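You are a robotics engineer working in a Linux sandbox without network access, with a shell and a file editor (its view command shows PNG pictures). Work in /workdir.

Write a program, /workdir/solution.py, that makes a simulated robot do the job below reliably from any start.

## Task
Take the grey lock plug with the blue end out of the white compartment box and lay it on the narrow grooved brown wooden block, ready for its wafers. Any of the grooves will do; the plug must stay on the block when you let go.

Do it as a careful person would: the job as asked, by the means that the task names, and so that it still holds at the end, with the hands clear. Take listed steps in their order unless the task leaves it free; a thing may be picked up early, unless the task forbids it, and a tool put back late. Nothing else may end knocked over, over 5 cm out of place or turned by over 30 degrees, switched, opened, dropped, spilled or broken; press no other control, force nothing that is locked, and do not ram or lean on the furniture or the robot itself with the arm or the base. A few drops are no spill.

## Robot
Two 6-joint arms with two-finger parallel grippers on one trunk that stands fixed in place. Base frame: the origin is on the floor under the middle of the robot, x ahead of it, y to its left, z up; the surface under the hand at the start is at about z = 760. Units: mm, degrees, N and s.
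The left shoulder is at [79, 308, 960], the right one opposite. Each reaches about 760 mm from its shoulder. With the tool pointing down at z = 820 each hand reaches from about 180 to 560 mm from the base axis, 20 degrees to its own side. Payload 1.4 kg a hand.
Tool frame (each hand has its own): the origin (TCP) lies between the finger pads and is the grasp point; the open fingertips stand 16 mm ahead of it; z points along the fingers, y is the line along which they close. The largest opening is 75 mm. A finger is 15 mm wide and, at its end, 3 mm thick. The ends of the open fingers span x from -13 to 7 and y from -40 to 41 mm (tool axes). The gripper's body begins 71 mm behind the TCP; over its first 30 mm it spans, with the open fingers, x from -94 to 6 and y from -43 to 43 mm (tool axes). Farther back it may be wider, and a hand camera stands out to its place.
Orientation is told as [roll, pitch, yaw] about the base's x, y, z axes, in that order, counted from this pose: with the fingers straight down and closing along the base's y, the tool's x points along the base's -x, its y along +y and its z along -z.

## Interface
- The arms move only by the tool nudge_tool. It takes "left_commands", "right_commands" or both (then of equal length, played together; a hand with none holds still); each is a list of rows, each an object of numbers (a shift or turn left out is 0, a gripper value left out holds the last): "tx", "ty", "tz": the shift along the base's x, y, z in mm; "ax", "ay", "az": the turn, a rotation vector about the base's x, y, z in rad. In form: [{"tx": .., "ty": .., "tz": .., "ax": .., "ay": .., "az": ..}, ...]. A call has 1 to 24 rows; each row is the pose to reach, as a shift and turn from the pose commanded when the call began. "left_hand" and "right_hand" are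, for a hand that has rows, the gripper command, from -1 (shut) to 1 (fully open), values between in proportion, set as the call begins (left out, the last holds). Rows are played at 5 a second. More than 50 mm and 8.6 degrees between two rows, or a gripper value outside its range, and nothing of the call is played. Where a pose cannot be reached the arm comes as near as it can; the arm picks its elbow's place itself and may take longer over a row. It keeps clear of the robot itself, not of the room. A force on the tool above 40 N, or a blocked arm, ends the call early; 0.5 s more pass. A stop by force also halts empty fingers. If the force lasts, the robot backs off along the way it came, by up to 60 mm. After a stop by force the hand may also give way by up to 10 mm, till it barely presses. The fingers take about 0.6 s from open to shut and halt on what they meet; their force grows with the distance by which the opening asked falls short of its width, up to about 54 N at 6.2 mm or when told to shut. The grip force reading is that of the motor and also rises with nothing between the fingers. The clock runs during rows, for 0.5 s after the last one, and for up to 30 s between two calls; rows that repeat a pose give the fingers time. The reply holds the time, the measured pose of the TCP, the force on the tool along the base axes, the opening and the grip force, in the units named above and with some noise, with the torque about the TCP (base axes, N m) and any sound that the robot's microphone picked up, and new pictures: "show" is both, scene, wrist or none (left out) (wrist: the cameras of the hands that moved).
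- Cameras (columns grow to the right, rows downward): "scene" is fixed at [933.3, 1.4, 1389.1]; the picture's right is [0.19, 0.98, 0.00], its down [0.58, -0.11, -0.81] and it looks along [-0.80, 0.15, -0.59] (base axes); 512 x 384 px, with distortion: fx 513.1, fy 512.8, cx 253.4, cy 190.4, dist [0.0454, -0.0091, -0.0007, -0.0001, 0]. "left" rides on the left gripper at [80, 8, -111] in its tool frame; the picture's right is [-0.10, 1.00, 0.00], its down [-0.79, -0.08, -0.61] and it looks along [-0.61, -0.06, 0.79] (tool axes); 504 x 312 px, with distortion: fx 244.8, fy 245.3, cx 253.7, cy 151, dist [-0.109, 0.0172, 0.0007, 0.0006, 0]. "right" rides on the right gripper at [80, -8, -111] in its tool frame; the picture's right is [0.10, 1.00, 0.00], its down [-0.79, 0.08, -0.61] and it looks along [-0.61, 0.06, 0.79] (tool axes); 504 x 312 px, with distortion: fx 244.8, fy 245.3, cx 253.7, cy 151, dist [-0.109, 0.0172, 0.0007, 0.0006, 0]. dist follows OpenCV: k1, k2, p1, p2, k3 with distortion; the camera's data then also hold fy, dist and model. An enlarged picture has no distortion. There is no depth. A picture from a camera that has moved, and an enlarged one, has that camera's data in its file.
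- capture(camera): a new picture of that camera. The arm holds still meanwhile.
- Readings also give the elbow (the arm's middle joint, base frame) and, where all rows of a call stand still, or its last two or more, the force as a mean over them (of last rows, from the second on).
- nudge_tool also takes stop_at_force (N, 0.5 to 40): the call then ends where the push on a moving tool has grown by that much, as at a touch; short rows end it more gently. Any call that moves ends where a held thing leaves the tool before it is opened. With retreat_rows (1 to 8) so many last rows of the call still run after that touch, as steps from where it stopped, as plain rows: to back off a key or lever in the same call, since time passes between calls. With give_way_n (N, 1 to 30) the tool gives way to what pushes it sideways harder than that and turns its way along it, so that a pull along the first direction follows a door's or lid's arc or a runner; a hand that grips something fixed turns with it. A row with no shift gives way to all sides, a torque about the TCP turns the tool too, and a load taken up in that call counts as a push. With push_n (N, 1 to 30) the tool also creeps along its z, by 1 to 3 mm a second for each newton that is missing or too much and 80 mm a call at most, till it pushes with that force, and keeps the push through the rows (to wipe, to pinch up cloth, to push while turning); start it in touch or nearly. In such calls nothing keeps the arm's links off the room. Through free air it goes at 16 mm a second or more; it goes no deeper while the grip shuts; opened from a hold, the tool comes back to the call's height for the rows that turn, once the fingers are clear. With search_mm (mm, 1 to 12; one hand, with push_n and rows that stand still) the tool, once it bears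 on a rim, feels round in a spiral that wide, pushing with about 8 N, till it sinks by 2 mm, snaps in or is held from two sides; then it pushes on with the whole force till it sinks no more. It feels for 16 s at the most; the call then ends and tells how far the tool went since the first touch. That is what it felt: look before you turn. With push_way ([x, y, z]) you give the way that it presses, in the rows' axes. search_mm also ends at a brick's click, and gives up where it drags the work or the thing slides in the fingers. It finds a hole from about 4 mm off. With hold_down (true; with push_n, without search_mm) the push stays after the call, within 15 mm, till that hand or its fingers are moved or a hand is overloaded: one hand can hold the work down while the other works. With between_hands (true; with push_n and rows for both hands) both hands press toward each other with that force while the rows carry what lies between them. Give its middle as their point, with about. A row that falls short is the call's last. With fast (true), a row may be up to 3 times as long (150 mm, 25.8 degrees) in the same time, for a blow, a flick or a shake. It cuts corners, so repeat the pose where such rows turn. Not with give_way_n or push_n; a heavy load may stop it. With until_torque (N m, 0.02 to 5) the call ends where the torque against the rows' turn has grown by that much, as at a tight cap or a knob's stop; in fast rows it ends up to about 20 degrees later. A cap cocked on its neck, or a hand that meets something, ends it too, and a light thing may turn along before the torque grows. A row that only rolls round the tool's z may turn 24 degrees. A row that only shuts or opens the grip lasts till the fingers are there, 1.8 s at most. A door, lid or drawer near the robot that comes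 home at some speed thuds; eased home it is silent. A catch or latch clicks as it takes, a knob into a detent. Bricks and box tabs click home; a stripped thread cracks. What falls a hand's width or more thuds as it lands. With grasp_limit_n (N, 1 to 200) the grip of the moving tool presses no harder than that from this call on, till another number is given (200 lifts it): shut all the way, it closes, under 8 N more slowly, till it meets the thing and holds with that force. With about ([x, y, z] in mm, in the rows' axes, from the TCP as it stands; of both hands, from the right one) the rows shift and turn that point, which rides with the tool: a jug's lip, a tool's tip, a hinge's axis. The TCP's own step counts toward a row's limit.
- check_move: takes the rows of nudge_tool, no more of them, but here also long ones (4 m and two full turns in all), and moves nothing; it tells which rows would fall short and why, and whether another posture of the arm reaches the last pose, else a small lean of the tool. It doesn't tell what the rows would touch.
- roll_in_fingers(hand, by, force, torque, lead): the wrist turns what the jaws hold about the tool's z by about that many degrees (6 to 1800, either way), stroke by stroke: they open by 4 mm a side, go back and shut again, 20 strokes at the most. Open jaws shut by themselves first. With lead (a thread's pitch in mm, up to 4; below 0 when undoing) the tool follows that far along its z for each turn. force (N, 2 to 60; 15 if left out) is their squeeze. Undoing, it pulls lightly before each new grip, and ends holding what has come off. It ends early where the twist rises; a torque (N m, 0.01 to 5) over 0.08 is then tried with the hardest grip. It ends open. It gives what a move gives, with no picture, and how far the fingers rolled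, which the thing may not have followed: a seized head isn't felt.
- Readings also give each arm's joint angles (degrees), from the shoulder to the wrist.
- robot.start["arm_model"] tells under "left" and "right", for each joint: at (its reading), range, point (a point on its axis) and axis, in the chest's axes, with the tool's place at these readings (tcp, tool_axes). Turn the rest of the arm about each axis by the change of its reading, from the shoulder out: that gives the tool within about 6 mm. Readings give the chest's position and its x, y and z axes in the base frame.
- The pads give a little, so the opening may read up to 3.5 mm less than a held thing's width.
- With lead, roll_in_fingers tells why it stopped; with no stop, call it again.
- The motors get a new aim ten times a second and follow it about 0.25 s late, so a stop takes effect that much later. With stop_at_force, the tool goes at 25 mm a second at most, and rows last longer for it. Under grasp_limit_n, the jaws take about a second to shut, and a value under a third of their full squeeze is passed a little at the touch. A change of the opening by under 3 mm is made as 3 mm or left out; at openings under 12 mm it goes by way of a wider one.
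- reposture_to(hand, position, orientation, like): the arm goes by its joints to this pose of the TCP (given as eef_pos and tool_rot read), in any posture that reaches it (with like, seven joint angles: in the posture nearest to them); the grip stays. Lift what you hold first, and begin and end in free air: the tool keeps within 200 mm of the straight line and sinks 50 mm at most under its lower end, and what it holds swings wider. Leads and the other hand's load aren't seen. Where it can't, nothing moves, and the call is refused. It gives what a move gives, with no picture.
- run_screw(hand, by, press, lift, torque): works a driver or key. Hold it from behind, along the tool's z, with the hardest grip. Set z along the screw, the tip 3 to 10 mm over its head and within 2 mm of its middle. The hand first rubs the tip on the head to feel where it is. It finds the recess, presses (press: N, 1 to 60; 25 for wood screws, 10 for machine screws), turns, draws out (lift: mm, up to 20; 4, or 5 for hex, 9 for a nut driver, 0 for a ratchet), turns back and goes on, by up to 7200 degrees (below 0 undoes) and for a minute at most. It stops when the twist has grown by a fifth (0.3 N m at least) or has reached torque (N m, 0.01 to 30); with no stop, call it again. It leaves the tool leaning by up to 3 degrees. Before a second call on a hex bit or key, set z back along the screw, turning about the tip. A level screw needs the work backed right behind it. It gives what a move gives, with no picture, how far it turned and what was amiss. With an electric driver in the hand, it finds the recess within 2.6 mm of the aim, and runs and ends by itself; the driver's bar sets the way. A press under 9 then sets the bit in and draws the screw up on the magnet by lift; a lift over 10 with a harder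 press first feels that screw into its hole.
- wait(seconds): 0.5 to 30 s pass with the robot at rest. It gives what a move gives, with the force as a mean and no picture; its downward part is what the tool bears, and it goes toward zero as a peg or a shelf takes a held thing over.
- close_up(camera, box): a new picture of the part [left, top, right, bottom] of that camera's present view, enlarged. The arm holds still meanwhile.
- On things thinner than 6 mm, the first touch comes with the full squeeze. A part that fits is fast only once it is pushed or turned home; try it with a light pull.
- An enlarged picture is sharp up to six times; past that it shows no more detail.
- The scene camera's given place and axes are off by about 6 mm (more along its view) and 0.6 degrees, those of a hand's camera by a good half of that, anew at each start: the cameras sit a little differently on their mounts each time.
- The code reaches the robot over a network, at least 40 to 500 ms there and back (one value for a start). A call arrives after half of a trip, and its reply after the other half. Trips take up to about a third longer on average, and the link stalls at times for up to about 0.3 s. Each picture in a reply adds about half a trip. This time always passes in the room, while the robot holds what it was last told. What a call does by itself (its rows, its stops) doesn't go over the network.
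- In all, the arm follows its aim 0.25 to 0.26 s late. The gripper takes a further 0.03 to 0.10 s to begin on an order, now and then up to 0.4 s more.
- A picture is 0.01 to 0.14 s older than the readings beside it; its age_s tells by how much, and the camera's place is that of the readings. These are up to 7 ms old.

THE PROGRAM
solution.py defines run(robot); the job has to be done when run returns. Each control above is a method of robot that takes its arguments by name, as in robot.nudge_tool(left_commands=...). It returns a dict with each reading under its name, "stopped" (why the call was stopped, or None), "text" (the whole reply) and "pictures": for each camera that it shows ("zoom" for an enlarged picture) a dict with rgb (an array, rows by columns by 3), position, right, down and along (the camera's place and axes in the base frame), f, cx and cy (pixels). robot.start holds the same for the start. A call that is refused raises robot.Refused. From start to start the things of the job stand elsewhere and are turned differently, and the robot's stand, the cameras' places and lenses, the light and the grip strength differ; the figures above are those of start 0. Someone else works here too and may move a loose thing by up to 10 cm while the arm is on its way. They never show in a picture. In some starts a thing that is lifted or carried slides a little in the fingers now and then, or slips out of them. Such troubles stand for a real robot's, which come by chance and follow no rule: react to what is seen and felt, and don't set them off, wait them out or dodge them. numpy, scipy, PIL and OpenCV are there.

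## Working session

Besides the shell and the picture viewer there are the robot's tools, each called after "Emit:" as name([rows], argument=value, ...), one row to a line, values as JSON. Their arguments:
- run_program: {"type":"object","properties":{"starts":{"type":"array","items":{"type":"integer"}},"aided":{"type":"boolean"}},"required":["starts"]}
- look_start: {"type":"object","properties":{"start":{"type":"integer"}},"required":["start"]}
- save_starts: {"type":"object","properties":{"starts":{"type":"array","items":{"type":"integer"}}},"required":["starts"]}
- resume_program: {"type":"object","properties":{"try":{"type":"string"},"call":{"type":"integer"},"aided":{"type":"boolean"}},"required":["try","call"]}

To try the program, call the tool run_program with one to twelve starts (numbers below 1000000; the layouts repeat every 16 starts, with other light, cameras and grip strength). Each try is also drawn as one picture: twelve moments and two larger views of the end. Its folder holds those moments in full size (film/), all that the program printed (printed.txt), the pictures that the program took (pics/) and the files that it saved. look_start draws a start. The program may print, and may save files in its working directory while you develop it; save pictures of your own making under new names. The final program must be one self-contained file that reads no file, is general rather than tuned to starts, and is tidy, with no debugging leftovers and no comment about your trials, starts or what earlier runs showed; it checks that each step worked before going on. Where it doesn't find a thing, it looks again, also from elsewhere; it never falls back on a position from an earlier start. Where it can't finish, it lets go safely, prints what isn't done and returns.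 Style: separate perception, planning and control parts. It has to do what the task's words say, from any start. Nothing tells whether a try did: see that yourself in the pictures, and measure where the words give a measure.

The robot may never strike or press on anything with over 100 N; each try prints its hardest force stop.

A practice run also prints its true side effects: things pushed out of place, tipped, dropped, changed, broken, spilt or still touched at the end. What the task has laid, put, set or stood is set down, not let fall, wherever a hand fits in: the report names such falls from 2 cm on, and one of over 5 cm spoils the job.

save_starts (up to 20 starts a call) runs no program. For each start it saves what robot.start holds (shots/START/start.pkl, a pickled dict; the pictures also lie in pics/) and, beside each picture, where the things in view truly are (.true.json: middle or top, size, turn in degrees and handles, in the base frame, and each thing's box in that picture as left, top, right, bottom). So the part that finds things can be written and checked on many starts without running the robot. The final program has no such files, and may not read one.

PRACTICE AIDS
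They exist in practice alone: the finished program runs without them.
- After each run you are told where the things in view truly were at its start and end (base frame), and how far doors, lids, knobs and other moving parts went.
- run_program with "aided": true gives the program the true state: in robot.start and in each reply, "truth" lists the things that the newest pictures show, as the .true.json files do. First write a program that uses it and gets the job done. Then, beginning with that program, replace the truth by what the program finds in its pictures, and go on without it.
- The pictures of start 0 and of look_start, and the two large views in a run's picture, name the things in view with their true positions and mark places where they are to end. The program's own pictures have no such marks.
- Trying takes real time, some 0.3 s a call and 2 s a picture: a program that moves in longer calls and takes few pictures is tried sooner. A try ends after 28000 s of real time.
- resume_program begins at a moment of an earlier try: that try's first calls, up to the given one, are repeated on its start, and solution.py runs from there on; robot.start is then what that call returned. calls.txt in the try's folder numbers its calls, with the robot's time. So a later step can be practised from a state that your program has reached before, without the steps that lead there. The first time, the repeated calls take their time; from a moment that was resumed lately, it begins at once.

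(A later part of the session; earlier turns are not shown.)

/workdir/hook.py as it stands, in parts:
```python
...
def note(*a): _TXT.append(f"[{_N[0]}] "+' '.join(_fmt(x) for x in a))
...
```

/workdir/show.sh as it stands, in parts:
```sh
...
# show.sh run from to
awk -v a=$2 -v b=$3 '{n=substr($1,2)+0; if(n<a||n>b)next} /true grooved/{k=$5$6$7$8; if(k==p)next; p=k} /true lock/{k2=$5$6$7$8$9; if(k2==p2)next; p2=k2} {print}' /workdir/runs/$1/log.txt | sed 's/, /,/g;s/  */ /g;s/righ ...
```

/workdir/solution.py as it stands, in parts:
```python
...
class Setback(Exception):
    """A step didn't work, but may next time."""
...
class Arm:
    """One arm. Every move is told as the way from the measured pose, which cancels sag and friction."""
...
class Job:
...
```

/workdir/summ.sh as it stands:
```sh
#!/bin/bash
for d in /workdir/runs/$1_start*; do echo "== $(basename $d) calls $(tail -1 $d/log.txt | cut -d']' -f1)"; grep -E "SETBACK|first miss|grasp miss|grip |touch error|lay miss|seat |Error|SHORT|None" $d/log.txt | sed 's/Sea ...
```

View /tmp/m.png

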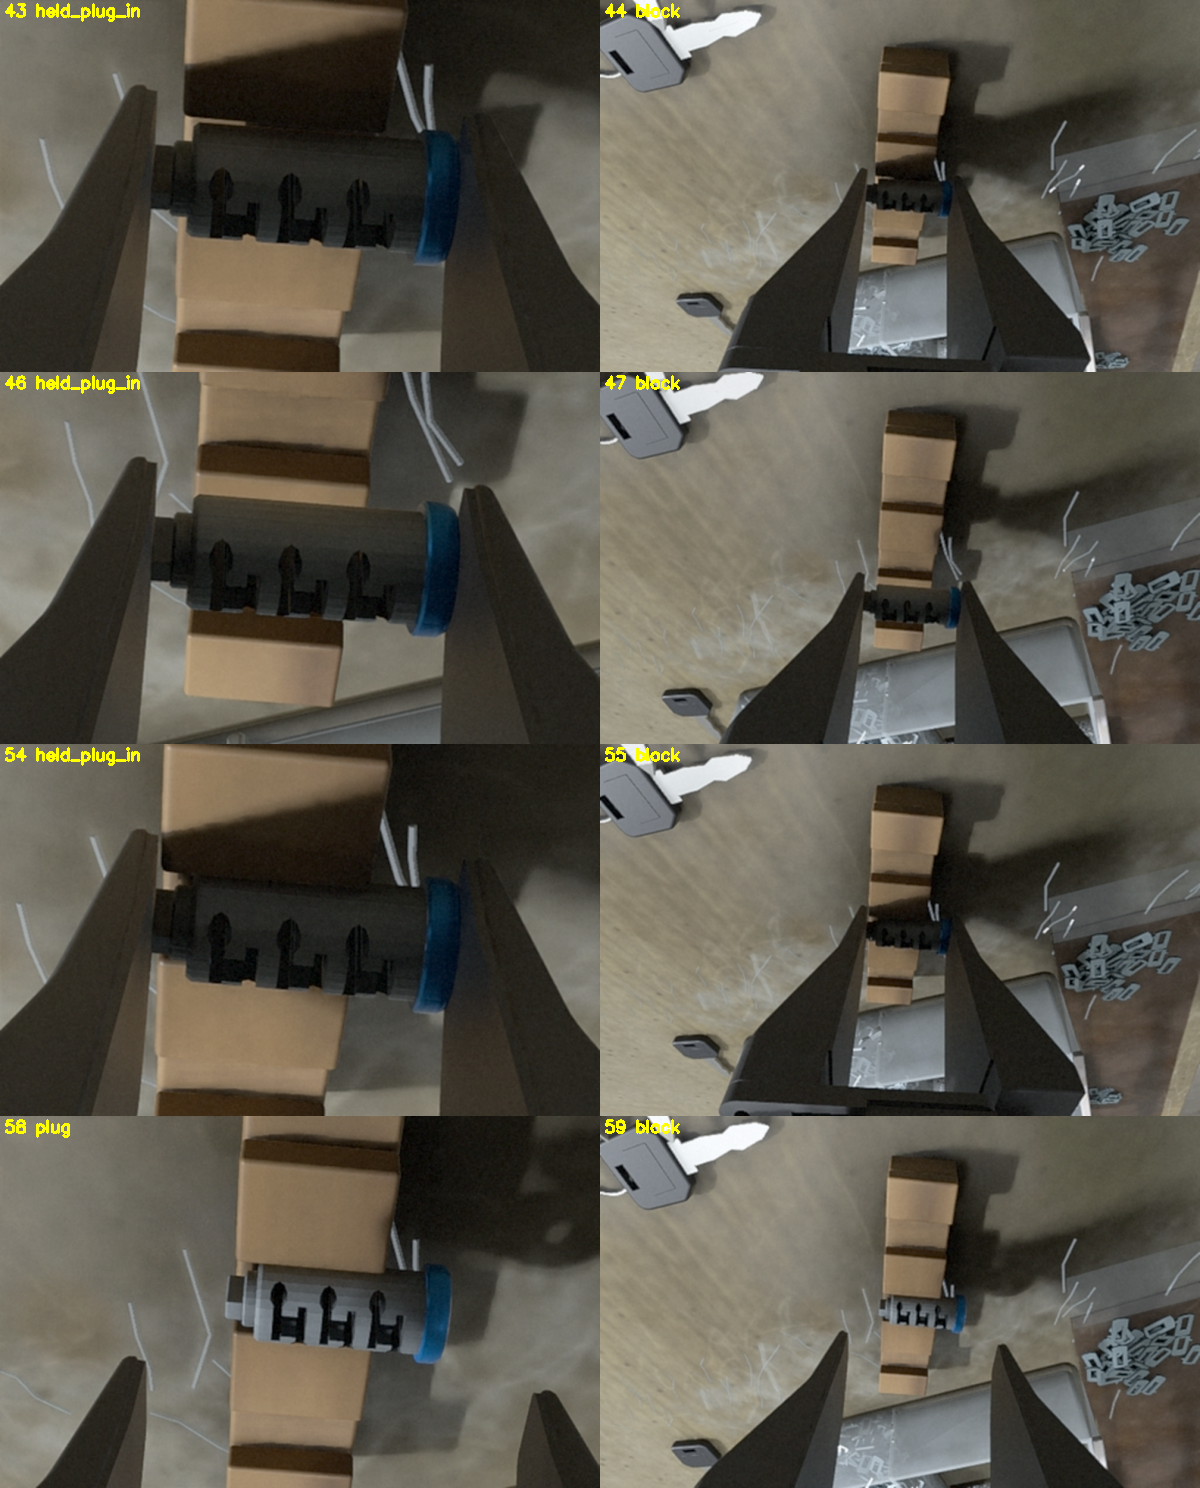

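```bash
cd /workdir && ls runs | tr '\n' ' '; echo; grep -H "SETBACK" runs/*/log.txt | sed 's#runs/##;s#/log.txt##' | cut -c1-110
```

```text
002_start0 003_start0 004_start0 005_start0 006_start16 006_start17 006_start18 006_start19 006_start20 006_start21 006_start22 006_start23 007_start16 008_start0 009_start14 010_start16 011_start16 012_start16 013_start17 013_start18 013_start20 013_start28 013_start29 013_start30 014_start17 014_start19 014_start24 014_start25 014_start26 014_start27 014_start30 014_start31 015_start19 015_start24 016_start17 016_start24 016_start28 016_start29 016_start30 016_start31 017_start24 018_start24 018_start28 018_start30 018_start40 018_start44 018_start46 019_start32 019_start34 019_start35 019_start36 019_start37 019_start38 019_start39 019_start41 019_start42 019_start43 020_start33 020_start45 020_start47 020_start48 020_start56 020_start58 020_start60 020_start62 
013_start17:[197] SETBACK lost sight of the block
013_start17:[239] SETBACK lost sight of the block
013_start30:[54] SETBACK lost sight of the block
013_start30:[75] SETBACK lost sight of the block
013_start30:[96] SETBACK lost sight of the block
013_start30:[117] SETBACK lost sight of the block
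013_start30:[138] SETBACK lost sight of the block
013_start30:[159] SETBACK lost sight of the block
013_start30:[180] SETBACK lost sight of the block
013_start30:[201] SETBACK lost sight of the block
013_start30:[222] SETBACK lost sight of the block
013_start30:[243] SETBACK lost sight of the block
014_start19:[50] SETBACK the plug doesn't lie in a groove
014_start19:[141] SETBACK the plug is nowhere to be seen
014_start19:[231] SETBACK the plug is nowhere to be seen
014_start19:[321] SETBACK the plug is nowhere to be seen
014_start19:[411] SETBACK the plug is nowhere to be seen
014_start19:[501] SETBACK the plug is nowhere to be seen
014_start19:[592] SETBACK the plug is nowhere to be seen
014_start19:[681] SETBACK the plug is nowhere to be seen
014_start19:[771] SETBACK the plug is nowhere to be seen
014_start19:[860] SETBACK the plug is nowhere to be seen
014_start30:[35] SETBACK the block has moved
014_start30:[58] SETBACK lost sight of the block
014_start30:[85] SETBACK lost sight of the block
014_start30:[108] SETBACK lost sight of the block
014_start30:[131] SETBACK lost sight of the block
014_start30:[154] SETBACK lost sight of the block
014_start30:[177] SETBACK lost sight of the block
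014_start30:[200] SETBACK lost sight of the block
014_start30:[233] SETBACK lost sight of the block
014_start30:[261] SETBACK lost sight of the block
014_start31:[33] SETBACK lost sight of the plug
014_start31:[65] SETBACK lost sight of the plug
015_start24:[47] SETBACK the block has moved
015_start24:[58] SETBACK the block has moved
015_start24:[98] SETBACK lost sight of the block
015_start24:[119] SETBACK the plug doesn't lie in a groove
015_start24:[184] SETBACK lost sight of the block
016_start24:[74] SETBACK the plug doesn't lie in a groove
016_start24:[165] SETBACK the plug doesn't get into the groove
016_start24:[232] SETBACK the plug doesn't get into the groove
016_start24:[310] SETBACK the plug doesn't get into the groove
016_start24:[382] SETBACK the plug doesn't get into the groove
016_start24:[403] SETBACK the plug doesn't lie in a groove
016_start28:[45] SETBACK lost sight of the block
016_start28:[147] SETBACK the block is out of reach
016_start28:[247] SETBACK the block is out of reach
016_start28:[347] SETBACK the block is out of reach
016_start28:[447] SETBACK the block is out of reach
016_start28:[547] SETBACK the block is out of reach
016_start28:[647] SETBACK the block is out of reach
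016_start28:[747] SETBACK the block is out of reach
016_start28:[847] SETBACK the block is out of reach
016_start28:[947] SETBACK the block is out of reach
016_start30:[103] SETBACK the plug doesn't get into the groove
016_start30:[123] SETBACK the plug doesn't lie in a groove
016_start30:[220] SETBACK the plug doesn't get into the groove
018_start30:[37] SETBACK the block is out of reach
019_start42:[78] SETBACK the plug doesn't get into the groove
020_start62:[39] SETBACK the block is out of reach
```

```bash
cd /workdir && python - <<'EOF'
import glob,re,numpy as np
for d in sorted(glob.glob('runs/01[2-9]*')+glob.glob('runs/020*')):
    try: T=open(d+'/log.txt').read()
    except: continue
    out=[]
    for name in('block','plug'):
        P=[np.array(eval(m.group(2))) for m in re.finditer(r'\[(\d+)\] %s fit \S+ \S+ (\[[^\]]+\])'%name,T)]
        if len(P)>2:
            if name=='plug': P=P[:3]
            out.append(f"{name} {max(np.linalg.norm((p-P[0])[:2]) for p in P):.0f}")
    H=[np.array(eval(m.group(1))) for m in re.finditer(r'\] held (\[[^\]]+\])',T)]
    if H: out.append('held range '+str((np.max(H,0)-np.min(H,0)).round(1)))
    print(d[5:],*out,end=' | ')
EOF
```

```text
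013_start17 block 14 plug 10 held range [1.3 0.2 3.1] | 013_start18 block 10 plug 8 held range [1.7 0.3 1.1] | 013_start20 block 13 plug 13 held range [1.  0.3 2.6] | 013_start28 block 11 plug 5 held range [2.  0.1 1.5] | 013_start29 block 13 plug 1 held range [1.5 0.2 2.4] | 013_start30 block 0 plug 8 held range [0.7 0.4 1.8] | 014_start17 block 17 plug 10 held range [2.1 0.1 1.3] | 014_start19 block 5 plug 6 held range [1.8 0.1 1.2] | 014_start24 block 4 plug 11 held range [1.5 0.4 2.4] | 014_start25 block 11 plug 13 held range [0.2 0.  1. ] | 014_start26 block 6 plug 9 held range [0.3 0.  0.6] | 014_start27 block 9 plug 15 held range [1.9 0.1 1.2] | 014_start30 block 46 plug 18 held range [1.1 0.4 2.5] | 014_start31 block 7 plug 16 held range [3.3 0.3 3.9] | 015_start19 block 5 plug 5 held range [2.6 0.4 2.3] | 015_start24 block 38 plug 8 held range [ 9.   0.7 16.2] | 016_start17 block 19 plug 9 held range [3.6 0.4 3.9] | 016_start24 block 101 plug 7 held range [21.2  2.2 17.4] | 016_start28 block 95 plug 13 held range [1.4 0.5 2.1] | 016_start29 block 11 plug 11 held range [1.4 0.5 1.7] | 016_start30 block 36 plug 17 held range [11.3  0.6 15.5] | 016_start31 block 11 plug 13 held range [2.5 0.5 1.6] | 017_start24 | 018_start24 block 9 plug 7 held range [2.3 0.1 1.5] | 018_start28 block 31 plug 6 held range [0.3 0.  0.5] | 018_start30 block 23 plug 20 held range [3.9 0.4 1.6] | 018_start40 block 6 plug 2 held range [3.1 0.2 0.9] | 018_start44 block 25 plug 29 held range [1.1 0.  0.7] | 018_start46 block 14 plug 22 held range [0.8 0.1 0.5] | 019_start32 block 17 plug 12 held range [2.7 0.4 1.9] | 019_start34 block 4 plug 14 held range [0.4 0.1 1. ] | 019_start35 block 17 plug 25 held range [0.7 0.2 0.7] | 019_start36 block 14 plug 10 held range [0.9 0.2 0.6] | 019_start37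 block 15 plug 15 held range [0.3 0.  0.5] | 019_start38 block 23 plug 13 held range [1.7 0.1 1.2] | 019_start39 block 18 plug 12 held range [0.6 0.  0.3] | 019_start41 block 10 plug 16 held range [0.9 0.1 0.2] | 019_start42 block 13 plug 6 held range [2.5 0.1 0.8] | 019_start43 block 6 plug 6 held range [0.6 0.1 0.3] | 020_start33 block 22 plug 6 held range [2.7 0.1 1.4] | 020_start45 block 8 plug 4 held range [2.3 0.2 1.3] | 020_start47 block 8 plug 10 held range [2.2 0.2 1.5] | 020_start48 block 33 plug 29 held range [0.4 0.  1. ] | 020_start56 block 13 plug 13 held range [1.1 0.1 0.4] | 020_start58 block 8 plug 12 held range [1.  0.1 0.6] | 020_start60 block 30 plug 6 held range [2.7 0.2 2.1] | 020_start62 block 15 plug 9 held range [1.3 0.1 0.5] | 
```

```bash
cd /workdir && cat > inject.py <<'EOF'


# ===== fault injection (development only) =====
_MODES=MODES
_job=[None]; _done=[False]; _mode=[None]
_ji=Job.__init__
def _init(self,robot):
    _job[0]=self; _mode[0]=_MODES[int(round(abs(robot.start['right_eef_pos'][0])*10))%len(_MODES)]; note('INJECT mode',_mode[0]); _ji(self,robot)
Job.__init__=_init
_play=Arm._play
def _drop(self):
    _done[0]=True; note('INJECT drop',_mode[0],self.pose)
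    _play(self,[self.pose]*2,**{self.side+'_hand':2*37/75-1}); _play(self,[self.pose]*4,**{self.side+'_hand':-1})
    raise Setback('injected slip')
def _iplay(self,poses,**o):
    j=_job[0]; m=_mode[0]
    if not _done[0] and j.held is not None and self is j.arm:
        up=[p.p[2]-j.taken_at.p[2] for p in poses]; far=[np.linalg.norm((p.p-j.taken_at.p)[:2]) for p in poses]
        tot=np.linalg.norm((j.block.p-j.taken_at.p)[:2])
        k=None
        if m=='low': k=next((i for i,u in enumerate(up) if u>25),None)
        if m=='top': k=next((i for i,u in enumerate(up) if u>60),None)
        if m=='mid': k=next((i for i,f in enumerate(far) if f>max(0.55*tot,60)),None)
        if m=='block': k=next((i for i,(f,u) in enumerate(zip(far,up)) if f>0.7*tot and u<36),None)
        if k is not None:
            _play(self,poses[:k+1],**o); _drop(self)
    _play(self,poses,**o)
Arm._play=_iplay
EOF
cat > build.sh <<'EOF'
#!/bin/bash
cd /workdir; cat src/*.py > solution.py
[ "$1" = final ] || cat hook.py >> solution.py
[ "$1" = inject ] && sed "s/^_MODES=MODES/_MODES='$2'.split(',')/" inject.py >> solution.py
python -c "import ast;ast.parse(open('/workdir/solution.py').read())" && wc -l solution.py
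EOF
./build.sh inject low,top,mid,block
```

```text
1299 solution.py
```

Emit:
run_program(starts=[16,18,19,20,21,22,23,25], aided=true)

```text
start 16: the program ran to its end; ended at 55 s after 46 calls; force stops 0; side effects: none; picture: runs/021_start16/film.png
truly, at the start (base frame, mm): lock plug middle [380.0, -23.0, 770.0], turned -135.0 degrees; grooved block middle [288.0, -125.0, 769.0], turned 31.0 degrees; high-window wafer middle [287.0, 25.0, 761.0], turned 22.0 degrees; high-window wafer middle [285.0, 4.0, 763.0], turned -85.0 degrees; high-window wafer middle [285.0, 16.0, 761.0], turned -142.0 degrees; high-window wafer middle [277.0, 7.0, 761.0], turned -141.0 degrees; high-window wafer middle [281.0, -2.0, 763.0], turned -29.0 degrees; high-window wafer middle [296.0, 4.0, 763.0], turned 20.0 degrees; high-window wafer middle [295.0, 11.0, 761.0], turned 180.0 degrees; high-window wafer middle [294.0, -1.0, 763.0], turned -9.0 degrees; high-window wafer middle [310.0, 25.0, 762.0], turned 0.0 degrees; high-window wafer middle [309.0, 11.0, 763.0], turned 0.0 degrees; high-window wafer middle [300.0, -7.0, 765.0], turned 43.0 degrees; high-window wafer middle [314.0, 18.0, 763.0], turned 16.0 degrees; high-window wafer middle [309.0, 2.0, 764.0], turned 103.0 degrees; high-window wafer middle [293.0, -9.0, 761.0], turned -4.0 degrees
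truly, at the end (base frame, mm): lock plug middle [292.0, -123.0, 778.0], turned -150.0 degrees; grooved block middle [288.0, -126.0, 769.0], turned 31.0 degrees; key pair middle [291.0, -197.0, 764.0], turned 131.0 degrees; high-window wafer middle [290.0, -18.0, 763.0], turned 36.0 degrees; key middle [198.0, -133.0, 763.0], turned 65.0 degrees; high-window wafer middle [300.0, -7.0, 765.0], turned 43.0 degrees; high-window wafer middle [316.0, -8.0, 763.0], turned -136.0 degrees; second key middle [252.0, -223.0, 769.0], turned to 51.1 degrees (shut -150.0, open 150.0); high-window wafer middle [281.0, -2.0, 763.0], turned -29.0 degrees; key pair middle [242.0, -218.0, 779.0], turned 83.0 degrees; key middle [262.0, -228.0, 763.0], turned -38.0 degrees; high-window wafer middle [309.0, 2.0, 764.0], turned 103.0 degrees; key ring middle [307.0, -227.0, 764.0], turned to -39.6 degrees (shut -150.0, open 150.0); high-window wafer middle [296.0, 4.0, 763.0], turned 20.0 degrees; high-window wafer middle [285.0, 4.0, 763.0], turned -85.0 degrees; key ring middle [231.0, -226.0, 769.0], turned to -28.9 degrees (shut -150.0, open 150.0)
truly, parts that move: key ring turns from -150 (shut) to 150 (open) degrees: 17.8 at the start, 17.8 to 17.8 on the way, 17.8 at the end; second key turns from -150 (shut) to 150 (open) degrees: 1.8 at the start, 1.8 to 1.8 on the way, 1.8 at the end; second key turns from -150 (shut) to 150 (open) degrees: 47.5 at the start, 47.5 to 47.5 on the way, 47.5 at the end; second key turns from -150 (shut) to 150 (open) degrees: 19.4 at the start, 19.4 to 19.4 on the way, 19.4 at the end; key ring turns from -150 (shut) to 150 (open) degrees: -6.8 at the start, -6.8 to -6.8 on the way, -6.8 at the end; second key turns from -150 (shut) to 150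 (open) degrees: 24.1 at the start, 24.1 to 24.1 on the way, 24.1 at the end; second key turns from -150 (shut) to 150 (open) degrees: 39.9 at the start, 39.9 to 39.9 on the way, 39.9 at the end; key ring turns from -150 (shut) to 150 (open) degrees: -39.6 at the start, -39.6 to -39.6 on the way, -39.6 at the end

start 18: the program ran to its end; ended at 199 s after 190 calls; force stops 0; side effects: none; picture: runs/021_start18/film.png
truly, at the start (base frame, mm): lock plug middle [415.0, 12.0, 770.0], turned -135.0 degrees; grooved block middle [356.0, -123.0, 769.0], turned 52.0 degrees; key ring middle [348.0, -239.0, 781.0], turned to 17.8 degrees (shut -150.0, open 150.0); second key middle [372.0, -241.0, 779.0], turned to 1.8 degrees (shut -150.0, open 150.0); key pair middle [314.0, -228.0, 785.0], turned 156.0 degrees; key ring middle [341.0, -282.0, 788.0], turned to -6.8 degrees (shut -150.0, open 150.0); second key middle [317.0, -283.0, 794.0], turned to 47.5 degrees (shut -150.0, open 150.0); second key middle [327.0, -265.0, 784.0], turned to 19.4 degrees (shut -150.0, open 150.0); second key middle [390.0, -254.0, 775.0], turned to 39.9 degrees (shut -150.0, open 150.0); key pair middle [362.0, -311.0, 794.0], turned -53.0 degrees; second key middle [357.0, -222.0, 769.0], turned to 24.1 degrees (shut -150.0, open 150.0); key pair middle [349.0, -257.0, 777.0], turned 67.0 degrees; key ring middle [383.0, -275.0, 776.0], turned to -6.4 degrees (shut -150.0, open 150.0); key pair middle [329.0, -286.0, 789.0], turned 24.0 degrees; second key middle [349.0, -214.0, 763.0], turned to 32.5 degrees (shut -150.0, open 150.0); key pair middle [390.0, -269.0, 768.0], turned -38.0 degrees
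truly, at the end (base frame, mm): lock plug middle [397.0, 27.0, 770.0], turned -52.0 degrees; grooved block middle [356.0, -123.0, 769.0], turned 52.0 degrees; high-window wafer middle [352.0, 27.0, 763.0], turned -136.0 degrees; high-window wafer middle [345.0, 37.0, 764.0], turned 103.0 degrees; high-window wafer middle [353.0, 38.0, 761.0], turned 136.0 degrees; high-window wafer middle [347.0, 30.0, 763.0], turned -161.0 degrees; high-window wafer middle [350.0, 53.0, 763.0], turned 16.0 degrees; high-window wafer middle [346.0, 20.0, 762.0], turned 60.0 degrees; high-window wafer middle [345.0, 46.0, 763.0], turned 0.0 degrees; high-window wafer middle [341.0, 29.0, 762.0], turned -107.0 degrees; high-window wafer middle [336.0, 29.0, 765.0], turned 43.0 degrees; high-window wafer middle [340.0, 42.0, 763.0], turned -98.0 degrees; high-window wafer middle [346.0, 60.0, 762.0], turned 0.0 degrees; high-window wafer middle [336.0, 22.0, 762.0], turned 83.0 degrees; high-window wafer middle [331.0, 39.0, 763.0], turned 20.0 degrees; high-window wafer middle [329.0, 34.0, 763.0], turned -9.0 degrees
truly, parts that move: key ring turns from -150 (shut) to 150 (open) degrees: 17.8 at the start, 17.8 to 17.8 on the way, 17.8 at the end; second key turns from -150 (shut) to 150 (open) degrees: 1.8 at the start, 1.8 to 1.8 on the way, 1.8 at the end; key ring turns from -150 (shut) to 150 (open) degrees: -6.8 at the start, -6.8 to -6.8 on the way, -6.8 at the end; second key turns from -150 (shut) to 150 (open) degrees: 47.5 at the start, 47.5 to 47.5 on the way, 47.5 at the end; second key turns from -150 (shut) to 150 (open) degrees: 19.4 at the start, 19.4 to 19.4 on the way, 19.4 at the end; second key turns from -150 (shut) to 150 (open) degrees: 39.9 at the start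, 39.9 to 39.9 on the way, 39.9 at the end; second key turns from -150 (shut) to 150 (open) degrees: 24.1 at the start, 24.1 to 24.1 on the way, 24.1 at the end; key ring turns from -150 (shut) to 150 (open) degrees: -6.4 at the start, -6.4 to -6.4 on the way, -6.4 at the end
The plug has not been laid on the block: something is in the way of the hand.

start 19: the program ran to its end; ended at 164 s after 117 calls; force stops 0; side effects: none; picture: runs/021_start19/film.png
truly, at the start (base frame, mm): lock plug middle [415.0, 12.0, 770.0], turned -135.0 degrees; grooved block middle [326.0, -76.0, 769.0], turned 26.0 degrees; high-window wafer middle [322.0, 61.0, 761.0], turned 22.0 degrees; high-window wafer middle [346.0, 60.0, 762.0], turned 0.0 degrees; high-window wafer middle [320.0, 52.0, 761.0], turned -142.0 degrees; high-window wafer middle [350.0, 53.0, 763.0], turned 16.0 degrees; high-window wafer middle [320.0, 39.0, 763.0], turned -85.0 degrees; high-window wafer middle [312.0, 42.0, 761.0], turned -141.0 degrees; high-window wafer middle [331.0, 47.0, 761.0], turned 180.0 degrees; high-window wafer middle [345.0, 46.0, 763.0], turned 0.0 degrees; high-window wafer middle [331.0, 39.0, 763.0], turned 20.0 degrees; key pair middle [278.0, -183.0, 779.0], turned 83.0 degrees; high-window wafer middle [317.0, 33.0, 763.0], turned -29.0 degrees; high-window wafer middle [329.0, 34.0, 763.0], turned -9.0 degrees; high-window wafer middle [345.0, 37.0, 764.0], turned 103.0 degrees; high-window wafer middle [336.0, 29.0, 765.0], turned 43.0 degrees
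truly, at the end (base frame, mm): lock plug middle [324.0, -76.0, 778.0], turned 26.0 degrees; grooved block middle [326.0, -75.0, 769.0], turned 26.0 degrees; key pair middle [326.0, -161.0, 764.0], turned 131.0 degrees; high-window wafer middle [325.0, 17.0, 763.0], turned 36.0 degrees; high-window wafer middle [346.0, 20.0, 762.0], turned 60.0 degrees; high-window wafer middle [336.0, 22.0, 762.0], turned 83.0 degrees; high-window wafer middle [336.0, 29.0, 765.0], turned 43.0 degrees; key middle [234.0, -98.0, 763.0], turned 65.0 degrees; high-window wafer middle [352.0, 27.0, 763.0], turned -136.0 degrees; high-window wafer middle [347.0, 30.0, 763.0], turned -161.0 degrees; second key middle [288.0, -188.0, 769.0], turned to 51.1 degrees (shut -150.0, open 150.0); high-window wafer middle [329.0, 34.0, 763.0], turned -9.0 degrees; high-window wafer middle [317.0, 33.0, 763.0], turned -29.0 degrees; key pair middle [278.0, -183.0, 779.0], turned 83.0 degrees; high-window wafer middle [345.0, 37.0, 764.0], turned 103.0 degrees; key middle [297.0, -192.0, 763.0], turned -38.0 degrees
truly, parts that move: second key turns from -150 (shut) to 150 (open) degrees: 51.1 at the start, 51.1 to 51.1 on the way, 51.1 at the end; key ring turns from -150 (shut) to 150 (open) degrees: -28.9 at the start, -28.9 to -28.9 on the way, -28.9 at the end; key ring turns from -150 (shut) to 150 (open) degrees: -40.8 at the start, -40.8 to -40.8 on the way, -40.8 at the end; key ring turns from -150 (shut) to 150 (open) degrees: 17.8 at the start, 17.8 to 17.8 on the way, 17.8 at the end; key ring turns from -150 (shut) to 150 (open) degrees: -39.6 at the start, -39.6 to -39.6 on the way, -39.6 at the end; second key turns from -150 (shut) to 150 (open) degrees: 47.5 at the start, 47.5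 to 47.5 on the way, 47.5 at the end; second key turns from -150 (shut) to 150 (open) degrees: 19.4 at the start, 19.4 to 19.4 on the way, 19.4 at the end; second key turns from -150 (shut) to 150 (open) degrees: 9 at the start, 9 to 9 on the way, 9 at the end

start 20: the program ran to its end; ended at 104 s after 106 calls; force stops 0; side effects: none; picture: runs/021_start20/film.png
truly, at the start (base frame, mm): lock plug middle [415.0, 12.0, 770.0], turned -135.0 degrees; grooved block middle [275.0, -52.0, 769.0], turned 29.0 degrees; high-window wafer middle [322.0, 61.0, 761.0], turned 22.0 degrees; high-window wafer middle [346.0, 60.0, 762.0], turned 0.0 degrees; high-window wafer middle [320.0, 52.0, 761.0], turned -142.0 degrees; high-window wafer middle [350.0, 53.0, 763.0], turned 16.0 degrees; high-window wafer middle [345.0, 46.0, 763.0], turned 0.0 degrees; high-window wafer middle [320.0, 39.0, 763.0], turned -85.0 degrees; high-window wafer middle [331.0, 47.0, 761.0], turned 180.0 degrees; high-window wafer middle [331.0, 39.0, 763.0], turned 20.0 degrees; high-window wafer middle [312.0, 42.0, 761.0], turned -141.0 degrees; high-window wafer middle [345.0, 37.0, 764.0], turned 103.0 degrees; high-window wafer middle [329.0, 34.0, 763.0], turned -9.0 degrees; high-window wafer middle [317.0, 33.0, 763.0], turned -29.0 degrees; high-window wafer middle [336.0, 29.0, 765.0], turned 43.0 degrees; high-window wafer middle [352.0, 27.0, 763.0], turned -136.0 degrees
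truly, at the end (base frame, mm): lock plug middle [274.0, -50.0, 778.0], turned 29.0 degrees; grooved block middle [275.0, -50.0, 769.0], turned 29.0 degrees; key middle [234.0, -98.0, 763.0], turned 65.0 degrees; high-window wafer middle [325.0, 17.0, 763.0], turned 36.0 degrees; high-window wafer middle [327.0, 21.0, 762.0], turned 71.0 degrees; high-window wafer middle [317.0, 33.0, 763.0], turned -29.0 degrees; high-window wafer middle [336.0, 22.0, 762.0], turned 83.0 degrees; high-window wafer middle [328.0, 27.0, 761.0], turned -4.0 degrees; high-window wafer middle [336.0, 29.0, 765.0], turned 43.0 degrees; high-window wafer middle [322.0, 34.0, 762.0], turned 4.0 degrees; high-window wafer middle [329.0, 34.0, 763.0], turned -9.0 degrees; high-window wafer middle [346.0, 20.0, 762.0], turned 60.0 degrees; high-window wafer middle [320.0, 39.0, 763.0], turned -85.0 degrees; high-window wafer middle [312.0, 42.0, 761.0], turned -141.0 degrees; high-window wafer middle [341.0, 29.0, 762.0], turned -107.0 degrees; high-window wafer middle [331.0, 39.0, 763.0], turned 20.0 degrees
truly, parts that move: second key turns from -150 (shut) to 150 (open) degrees: 51.1 at the start, 51.1 to 51.1 on the way, 51.1 at the end; key ring turns from -150 (shut) to 150 (open) degrees: -28.9 at the start, -28.9 to -28.9 on the way, -28.9 at the end; key ring turns from -150 (shut) to 150 (open) degrees: -39.6 at the start, -39.6 to -39.6 on the way, -39.6 at the end; key ring turns from -150 (shut) to 150 (open) degrees: -40.8 at the start, -40.8 to -40.8 on the way, -40.8 at the end; key ring turns from -150 (shut) to 150 (open) degrees: 17.8 at the start, 17.8 to 17.8 on the way, 17.8 at the end; second key turns from -150 (shut) to 150 (open) degrees: 24.1 at the start, 24.1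 to 24.1 on the way, 24.1 at the end; second key turns from -150 (shut) to 150 (open) degrees: 32.5 at the start, 32.5 to 32.5 on the way, 32.5 at the end

start 21: the program ran to its end; ended at 50 s after 44 calls; force stops 0; side effects: none; picture: runs/021_start21/film.png
truly, at the start (base frame, mm): lock plug middle [415.0, 12.0, 770.0], turned -135.0 degrees; grooved block middle [267.0, -54.0, 769.0], turned 47.0 degrees; key pair middle [314.0, -228.0, 785.0], turned 156.0 degrees; key ring middle [348.0, -239.0, 781.0], turned to 17.8 degrees (shut -150.0, open 150.0); second key middle [372.0, -241.0, 779.0], turned to 1.8 degrees (shut -150.0, open 150.0); second key middle [317.0, -283.0, 794.0], turned to 47.5 degrees (shut -150.0, open 150.0); second key middle [327.0, -265.0, 784.0], turned to 19.4 degrees (shut -150.0, open 150.0); key ring middle [341.0, -282.0, 788.0], turned to -6.8 degrees (shut -150.0, open 150.0); second key middle [357.0, -222.0, 769.0], turned to 24.1 degrees (shut -150.0, open 150.0); key pair middle [349.0, -257.0, 777.0], turned 67.0 degrees; key pair middle [278.0, -183.0, 779.0], turned 83.0 degrees; key ring middle [342.0, -192.0, 764.0], turned to -39.6 degrees (shut -150.0, open 150.0); key pair middle [329.0, -286.0, 789.0], turned 24.0 degrees; key pair middle [362.0, -311.0, 794.0], turned -53.0 degrees; second key middle [349.0, -214.0, 763.0], turned to 32.5 degrees (shut -150.0, open 150.0); key pair middle [326.0, -161.0, 764.0], turned 131.0 degrees
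truly, at the end (base frame, mm): lock plug middle [272.0, -49.0, 778.0], turned -133.0 degrees; grooved block middle [267.0, -55.0, 769.0], turned 47.0 degrees; key middle [234.0, -98.0, 763.0], turned 65.0 degrees; high-window wafer middle [325.0, 17.0, 763.0], turned 36.0 degrees; high-window wafer middle [327.0, 21.0, 762.0], turned 71.0 degrees; high-window wafer middle [317.0, 33.0, 763.0], turned -29.0 degrees; high-window wafer middle [336.0, 22.0, 762.0], turned 83.0 degrees; high-window wafer middle [328.0, 27.0, 761.0], turned -4.0 degrees; high-window wafer middle [322.0, 34.0, 762.0], turned 4.0 degrees; high-window wafer middle [336.0, 29.0, 765.0], turned 43.0 degrees; high-window wafer middle [329.0, 34.0, 763.0], turned -9.0 degrees; high-window wafer middle [320.0, 39.0, 763.0], turned -85.0 degrees; high-window wafer middle [312.0, 42.0, 761.0], turned -141.0 degrees; high-window wafer middle [346.0, 20.0, 762.0], turned 60.0 degrees; high-window wafer middle [331.0, 39.0, 763.0], turned 20.0 degrees; high-window wafer middle [341.0, 29.0, 762.0], turned -107.0 degrees
truly, parts that move: key ring turns from -150 (shut) to 150 (open) degrees: 17.8 at the start, 17.8 to 17.8 on the way, 17.8 at the end; second key turns from -150 (shut) to 150 (open) degrees: 1.8 at the start, 1.8 to 1.8 on the way, 1.8 at the end; second key turns from -150 (shut) to 150 (open) degrees: 47.5 at the start, 47.5 to 47.5 on the way, 47.5 at the end; second key turns from -150 (shut) to 150 (open) degrees: 19.4 at the start, 19.4 to 19.4 on the way, 19.4 at the end; key ring turns from -150 (shut) to 150 (open) degrees: -6.8 at the start, -6.8 to -6.8 on the way, -6.8 at the end; second key turns from -150 (shut) to 150 (open) degrees: 24.1 at the start, 24.1 to 24.1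 on the way, 24.1 at the end; key ring turns from -150 (shut) to 150 (open) degrees: -39.6 at the start, -39.6 to -39.6 on the way, -39.6 at the end; second key turns from -150 (shut) to 150 (open) degrees: 32.5 at the start, 32.5 to 32.5 on the way, 32.5 at the end

start 22: the program ran to its end; ended at 132 s after 122 calls; force stops 1, the hardest at 40 N; side effects: none; picture: runs/021_start22/film.png
truly, at the start (base frame, mm): lock plug middle [450.0, -23.0, 770.0], turned -135.0 degrees; grooved block middle [326.0, -87.0, 769.0], turned -95.0 degrees; key middle [269.0, -133.0, 763.0], turned 65.0 degrees; key pair middle [313.0, -218.0, 779.0], turned 83.0 degrees; key ring middle [302.0, -226.0, 769.0], turned to -28.9 degrees (shut -150.0, open 150.0); key pair middle [267.0, -227.0, 769.0], turned -168.0 degrees; second key middle [323.0, -223.0, 769.0], turned to 51.1 degrees (shut -150.0, open 150.0); high-window wafer middle [358.0, 25.0, 761.0], turned 22.0 degrees; key middle [333.0, -228.0, 763.0], turned -38.0 degrees; key ring middle [301.0, -250.0, 774.0], turned to -40.8 degrees (shut -150.0, open 150.0); high-window wafer middle [356.0, 16.0, 761.0], turned -142.0 degrees; high-window wafer middle [347.0, 7.0, 761.0], turned -141.0 degrees; high-window wafer middle [381.0, 25.0, 762.0], turned 0.0 degrees; high-window wafer middle [356.0, 4.0, 763.0], turned -85.0 degrees; high-window wafer middle [366.0, 11.0, 761.0], turned 180.0 degrees; key pair middle [362.0, -197.0, 764.0], turned 131.0 degrees
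truly, at the end (base frame, mm): lock plug middle [320.0, -85.0, 778.0], turned -95.0 degrees; grooved block middle [321.0, -86.0, 769.0], turned -95.0 degrees; high-window wafer middle [361.0, -18.0, 763.0], turned 36.0 degrees; key middle [269.0, -133.0, 763.0], turned 65.0 degrees; high-window wafer middle [363.0, -15.0, 762.0], turned 71.0 degrees; high-window wafer middle [352.0, -2.0, 763.0], turned -29.0 degrees; high-window wafer middle [371.0, -13.0, 762.0], turned 83.0 degrees; high-window wafer middle [363.0, -9.0, 761.0], turned -4.0 degrees; high-window wafer middle [371.0, -7.0, 765.0], turned 43.0 degrees; high-window wafer middle [358.0, -1.0, 762.0], turned 4.0 degrees; high-window wafer middle [364.0, -1.0, 763.0], turned -9.0 degrees; high-window wafer middle [382.0, -15.0, 762.0], turned 60.0 degrees; high-window wafer middle [356.0, 4.0, 763.0], turned -85.0 degrees; high-window wafer middle [347.0, 7.0, 761.0], turned -141.0 degrees; high-window wafer middle [376.0, -6.0, 762.0], turned -107.0 degrees; high-window wafer middle [366.0, 4.0, 763.0], turned 20.0 degrees
truly, parts that move: key ring turns from -150 (shut) to 150 (open) degrees: -28.9 at the start, -28.9 to -28.9 on the way, -28.9 at the end; second key turns from -150 (shut) to 150 (open) degrees: 51.1 at the start, 51.1 to 51.1 on the way, 51.1 at the end; key ring turns from -150 (shut) to 150 (open) degrees: -40.8 at the start, -40.8 to -40.8 on the way, -40.8 at the end; second key turns from -150 (shut) to 150 (open) degrees: 51.1 at the start, 51.1 to 51.1 on the way, 51.1 at the end; second key turns from -150 (shut) to 150 (open) degrees: 9 at the start, 9 to 9 on the way, 9 at the end; key ring turns from -150 (shut) to 150 (open) degrees: -39.6 at the start, -39.6 to -39.6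 on the way, -39.6 at the end

start 23: the program ran to its end; ended at 84 s after 77 calls; force stops 0; side effects: none; picture: runs/021_start23/film.png
truly, at the start (base frame, mm): lock plug middle [415.0, 12.0, 770.0], turned -135.0 degrees; grooved block middle [313.0, -42.0, 769.0], turned -125.0 degrees; key pair middle [278.0, -183.0, 779.0], turned 83.0 degrees; second key middle [288.0, -188.0, 769.0], turned to 51.1 degrees (shut -150.0, open 150.0); key pair middle [326.0, -161.0, 764.0], turned 131.0 degrees; high-window wafer middle [322.0, 61.0, 761.0], turned 22.0 degrees; key ring middle [267.0, -190.0, 769.0], turned to -28.9 degrees (shut -150.0, open 150.0); key middle [297.0, -192.0, 763.0], turned -38.0 degrees; high-window wafer middle [346.0, 60.0, 762.0], turned 0.0 degrees; high-window wafer middle [320.0, 52.0, 761.0], turned -142.0 degrees; key pair middle [314.0, -228.0, 785.0], turned 156.0 degrees; high-window wafer middle [350.0, 53.0, 763.0], turned 16.0 degrees; key ring middle [342.0, -192.0, 764.0], turned to -39.6 degrees (shut -150.0, open 150.0); key middle [234.0, -98.0, 763.0], turned 65.0 degrees; high-window wafer middle [331.0, 47.0, 761.0], turned 180.0 degrees; high-window wafer middle [345.0, 46.0, 763.0], turned 0.0 degrees
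truly, at the end (base frame, mm): lock plug middle [313.0, -40.0, 778.0], turned -125.0 degrees; grooved block middle [312.0, -42.0, 769.0], turned -125.0 degrees; high-window wafer middle [325.0, 17.0, 763.0], turned 36.0 degrees; high-window wafer middle [327.0, 21.0, 762.0], turned 71.0 degrees; high-window wafer middle [336.0, 22.0, 762.0], turned 83.0 degrees; high-window wafer middle [336.0, 29.0, 765.0], turned 43.0 degrees; high-window wafer middle [346.0, 20.0, 762.0], turned 60.0 degrees; high-window wafer middle [328.0, 27.0, 761.0], turned -4.0 degrees; high-window wafer middle [317.0, 33.0, 763.0], turned -29.0 degrees; high-window wafer middle [329.0, 34.0, 763.0], turned -9.0 degrees; high-window wafer middle [322.0, 34.0, 762.0], turned 4.0 degrees; high-window wafer middle [341.0, 29.0, 762.0], turned -107.0 degrees; high-window wafer middle [352.0, 27.0, 763.0], turned -136.0 degrees; high-window wafer middle [347.0, 30.0, 763.0], turned -161.0 degrees; high-window wafer middle [320.0, 39.0, 763.0], turned -85.0 degrees; high-window wafer middle [331.0, 39.0, 763.0], turned 20.0 degrees
truly, parts that move: second key turns from -150 (shut) to 150 (open) degrees: 51.1 at the start, 51.1 to 51.1 on the way, 51.1 at the end; key ring turns from -150 (shut) to 150 (open) degrees: -28.9 at the start, -28.9 to -28.9 on the way, -28.9 at the end; key ring turns from -150 (shut) to 150 (open) degrees: -39.6 at the start, -39.6 to -39.6 on the way, -39.6 at the end; second key turns from -150 (shut) to 150 (open) degrees: 51.1 at the start, 51.1 to 51.1 on the way, 51.1 at the end; key ring turns from -150 (shut) to 150 (open) degrees: -40.8 at the start, -40.8 to -40.8 on the way, -40.8 at the end; key ring turns from -150 (shut) to 150 (open) degrees: 17.8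 at the start, 17.8 to 17.8 on the way, 17.8 at the end; second key turns from -150 (shut) to 150 (open) degrees: 32.5 at the start, 32.5 to 32.5 on the way, 32.5 at the end; second key turns from -150 (shut) to 150 (open) degrees: 24.1 at the start, 24.1 to 24.1 on the way, 24.1 at the end

start 25: the program ran to its end; ended at 81 s after 71 calls; force stops 0; side effects: none; picture: runs/021_start25/film.png
truly, at the start (base frame, mm): lock plug middle [415.0, 12.0, 770.0], turned -135.0 degrees; grooved block middle [310.0, -53.0, 769.0], turned -52.0 degrees; high-window wafer middle [322.0, 61.0, 761.0], turned 22.0 degrees; high-window wafer middle [346.0, 60.0, 762.0], turned 0.0 degrees; high-window wafer middle [320.0, 52.0, 761.0], turned -142.0 degrees; high-window wafer middle [320.0, 39.0, 763.0], turned -85.0 degrees; high-window wafer middle [350.0, 53.0, 763.0], turned 16.0 degrees; high-window wafer middle [345.0, 46.0, 763.0], turned 0.0 degrees; high-window wafer middle [331.0, 39.0, 763.0], turned 20.0 degrees; high-window wafer middle [331.0, 47.0, 761.0], turned 180.0 degrees; high-window wafer middle [312.0, 42.0, 761.0], turned -141.0 degrees; high-window wafer middle [329.0, 34.0, 763.0], turned -9.0 degrees; high-window wafer middle [317.0, 33.0, 763.0], turned -29.0 degrees; high-window wafer middle [345.0, 37.0, 764.0], turned 103.0 degrees; high-window wafer middle [336.0, 29.0, 765.0], turned 43.0 degrees; high-window wafer middle [353.0, 38.0, 761.0], turned 136.0 degrees
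truly, at the end (base frame, mm): lock plug middle [310.0, -51.0, 778.0], turned -52.0 degrees; grooved block middle [311.0, -52.0, 769.0], turned -52.0 degrees; high-window wafer middle [325.0, 17.0, 763.0], turned 36.0 degrees; high-window wafer middle [327.0, 21.0, 762.0], turned 71.0 degrees; high-window wafer middle [336.0, 22.0, 762.0], turned 83.0 degrees; high-window wafer middle [336.0, 29.0, 765.0], turned 43.0 degrees; high-window wafer middle [346.0, 20.0, 762.0], turned 60.0 degrees; high-window wafer middle [328.0, 27.0, 761.0], turned -4.0 degrees; high-window wafer middle [317.0, 33.0, 763.0], turned -29.0 degrees; high-window wafer middle [329.0, 34.0, 763.0], turned -9.0 degrees; high-window wafer middle [341.0, 29.0, 762.0], turned -107.0 degrees; high-window wafer middle [352.0, 27.0, 763.0], turned -136.0 degrees; high-window wafer middle [347.0, 30.0, 763.0], turned -161.0 degrees; high-window wafer middle [320.0, 39.0, 763.0], turned -85.0 degrees; high-window wafer middle [331.0, 39.0, 763.0], turned 20.0 degrees; high-window wafer middle [345.0, 37.0, 764.0], turned 103.0 degrees
truly, parts that move: key ring turns from -150 (shut) to 150 (open) degrees: -40.8 at the start, -40.8 to -40.8 on the way, -40.8 at the end; second key turns from -150 (shut) to 150 (open) degrees: 51.1 at the start, 51.1 to 51.1 on the way, 51.1 at the end; key ring turns from -150 (shut) to 150 (open) degrees: -28.9 at the start, -28.9 to -28.9 on the way, -28.9 at the end; second key turns from -150 (shut) to 150 (open) degrees: 47.5 at the start, 47.5 to 47.5 on the way, 47.5 at the end; key ring turns from -150 (shut) to 150 (open) degrees: 17.8 at the start, 17.8 to 17.8 on the way, 17.8 at the end; second key turns from -150 (shut) to 150 (open) degrees: 19.4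 at the start, 19.4 to 19.4 on the way, 19.4 at the end; second key turns from -150 (shut) to 150 (open) degrees: 9 at the start, 9 to 9 on the way, 9 at the end; key ring turns from -150 (shut) to 150 (open) degrees: -21.3 at the start, -21.3 to -21.3 on the way, -21.3 at the end
```

```bash
cd /workdir && for d in runs/021_start*; do echo "== $d"; grep -E "INJECT|SETBACK|grip |touch error|seat |lay miss down" $d/log.txt | sed 's/Seat(groove=//;s/flipped=//;s/pitch=//;s/roll=//' | cut -c1-90 | tr '\n' '|' | cut -c1-900; echo; grep "true lock" $d/log.txt | cut -d' ' -f9- | uniq | tr '\n' '|' | cut -c1-600; echo; done
```

```text
== runs/021_start16
[0] INJECT mode block|[8] grip  Grip(side=-90, lean=12.0, 0)|[26] touch error -0.36|[30] seat  0.0, False, 0, 0)|[39] INJECT drop block [282.0, -105.7, 819.8] [178.2, 8.4, 124.4]|[41] SETBACK injected slip|

[380.0, -23.0, 770.0] -135.0 3|[381.0, -23.0, 823.0] -135.0 4|[302.0, -136.0, 834.0] -153.0 2|[290.0, -128.0, 834.0] -152.0 3|[287.0, -123.0, 832.0] -151.0 4|[292.0, -123.0, 778.0] -150.0 40|

== runs/021_start18
[0] INJECT mode low|[9] grip  Grip(side=-90, lean=12.0, 0)|[26] touch error -0.74|[28] INJECT drop low [407.6, 28.2, 800.2] [172.8, 11.5, 135.4]|[30] SETBACK injected slip|[35] grip  Grip(side=-90, lean=12.0, 0)|[48] touch error -0.63|[50] SETBACK the fingers missed the plug|[62] grip  Grip(side=-90, lean=12.0, 0)|[72] SETBACK something is in the way of the hand|[78] grip  Grip(side=-90, lean=12.0, 0)|[88] SETBACK something is in the way of the hand|[93] grip  Grip(side=-90, lean=12.0, 0)|[104] SETBACK something is in the way of the hand|[110] grip  Grip(side=-90, lean=12.0, 0)|[120] SETBACK something is in the way of the hand|[126] grip  Grip(side=-90, lean=12.0, 0)|[138] SETBACK something is in the way of the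 hand|[143] grip  Grip(side=-90, lean=12.0, 0)|[153] SETBACK something is in the way of the hand|[158] grip  Grip(side=-90, lean=12.0, 0)|[169] SETBACK something is in the way of t

[415.0, 12.0, 770.0] -135.0 3|[416.0, 14.0, 770.0] -135.0 3|[397.0, 26.0, 770.0] -52.0 3|[397.0, 27.0, 770.0] -52.0 3|

== runs/021_start19
[0] INJECT mode mid|[8] grip  Grip(side=-90, lean=12.0, 0)|[25] touch error -1.05|[30] seat  0.0, True, 0, 0)|[31] INJECT drop mid [367.3, -32.9, 847.8] [176.3, 11.4, -135.7]|[33] SETBACK injected slip|[38] grip  Grip(side=-90, lean=12.0, 0)|[50] SETBACK something is in the way of the hand|[56] grip  Grip(side=-90, lean=12.0, 0)|[68] SETBACK something is in the way of the hand|[74] grip  Grip(side=-90, lean=12.0, 0)|[90] touch error 1.13|[95] seat  0.0, True, 0, 0)|[111] lay miss down [-0.6, -1.5, 0.9]|

[415.0, 12.0, 770.0] -135.0 3|[414.0, 11.0, 829.0] -135.0 3|[368.0, -35.0, 767.0] -46.0 3|[379.0, -26.0, 821.0] -47.0 3|[327.0, -76.0, 828.0] 26.0 4|[331.0, -77.0, 808.0] 26.0 2|[324.0, -77.0, 778.0] 26.0 1|[324.0, -76.0, 778.0] 26.0 1|[324.0, -76.0, 778.0] 26.0 0|

== runs/021_start20
[0] INJECT mode top|[8] grip  Grip(side=-90, lean=12.0, 0)|[25] touch error -0.70|[27] INJECT drop top [409.0, 17.0, 832.3] [175.3, 11.3, 137.6]|[29] SETBACK injected slip|[39] grip  Grip(side=-90, lean=12.0, 0)|[53] touch error -0.63|[55] SETBACK the fingers missed the plug|[64] grip  Grip(side=-90, lean=12.0, 0)|[79] touch error -2.80|[84] seat  0.0, True, 0, 0)|[100] lay miss down [-0.7, 0.5, 0.5]|

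[415.0, 12.0, 770.0] -135.0 3|[410.0, 18.0, 770.0] -42.0 3|[410.0, 19.0, 827.0] -42.0 3|[287.0, -51.0, 834.0] 26.0 3|[287.0, -51.0, 835.0] 26.0 3|[274.0, -52.0, 835.0] 29.0 2|[274.0, -49.0, 808.0] 29.0 1|[274.0, -50.0, 778.0] 29.0 1|[274.0, -50.0, 778.0] 29.0 0|

== runs/021_start21
[0] INJECT mode block|[8] grip  Grip(side=-90, lean=12.0, 0)|[25] touch error -0.57|[30] seat  0.0, False, 0, 0)|[37] INJECT drop block [267.4, -39.0, 820.6] [176.5, 11.5, 132.9]|[39] SETBACK injected slip|

[415.0, 12.0, 770.0] -135.0 3|[418.0, 15.0, 827.0] -135.0 3|[270.0, -61.0, 839.0] -130.0 5|[269.0, -54.0, 837.0] -133.0 2|[272.0, -49.0, 778.0] -133.0 0|

== runs/021_start22
[0] INJECT mode mid|[8] grip  Grip(side=-90, lean=12.0, 0)|[25] touch error 1.01|[30] seat  0.0, False, 0, 0)|[31] INJECT drop mid [392.1, -67.2, 845.8] [178.8, 12.8, 161.4]|[33] SETBACK injected slip|[42] grip  Grip(side=-90, lean=12.0, 0)|[52] SETBACK something is in the way of the hand|[61] grip  Grip(side=-90, lean=12.0, 0)|[72] SETBACK the arm was stopped (stopped in row 5 (right hand): the force on the tool pas|[80] grip  Grip(side=-90, lean=12.0, 0)|[92] touch error 0.79|[96] seat  0.0, False, 0, 0)|[100] SETBACK the block has moved|[103] seat  0.0, False, 0, 0)|[116] lay miss down [-0.1, -0.1, 1.4]|

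[450.0, -23.0, 770.0] -135.0 3|[449.0, -23.0, 827.0] -135.0 3|[396.0, -64.0, 767.0] -113.0 3|[396.0, -66.0, 824.0] -113.0 3|[363.0, -81.0, 829.0] -99.0 3|[323.0, -89.0, 824.0] -96.0 3|[319.0, -87.0, 809.0] -95.0 2|[320.0, -85.0, 778.0] -95.0 2|

== runs/021_start23
[0] INJECT mode low|[8] grip  Grip(side=-90, lean=12.0, 0)|[24] touch error 1.70|[26] INJECT drop low [414.2, 16.5, 800.2] [174.6, 12.5, 137.4]|[28] SETBACK injected slip|[33] grip  Grip(side=-90, lean=12.0, 0)|[50] touch error 1.28|[55] seat  0.0, False, 0, 0)|[71] lay miss down [-0.0, -0.5, 0.9]|

[415.0, 12.0, 770.0] -135.0 3|[418.0, 15.0, 770.0] -134.0 3|[417.0, 15.0, 828.0] -133.0 4|[320.0, -42.0, 834.0] -127.0 2|[311.0, -40.0, 835.0] -126.0 2|[314.0, -37.0, 809.0] -125.0 2|[313.0, -40.0, 778.0] -125.0 2|[313.0, -40.0, 778.0] -125.0 0|

== runs/021_start25
[0] INJECT mode low|[8] grip  Grip(side=-90, lean=12.0, 0)|[25] touch error -0.40|[27] INJECT drop low [409.3, 15.9, 796.9] [175.9, 12.3, 136.6]|[29] SETBACK injected slip|[34] grip  Grip(side=-90, lean=12.0, 0)|[47] touch error -1.07|[52] seat  0.0, False, 0, 0)|[65] lay miss down [0.6, -0.2, -0.7]|

[415.0, 12.0, 770.0] -135.0 3|[412.0, 11.0, 770.0] -130.0 15|[413.0, 11.0, 826.0] -130.0 14|[315.0, -54.0, 835.0] -52.0 15|[314.0, -52.0, 810.0] -52.0 16|[313.0, -52.0, 810.0] -52.0 16|[311.0, -51.0, 778.0] -52.0 16|[310.0, -51.0, 778.0] -52.0 21|
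```

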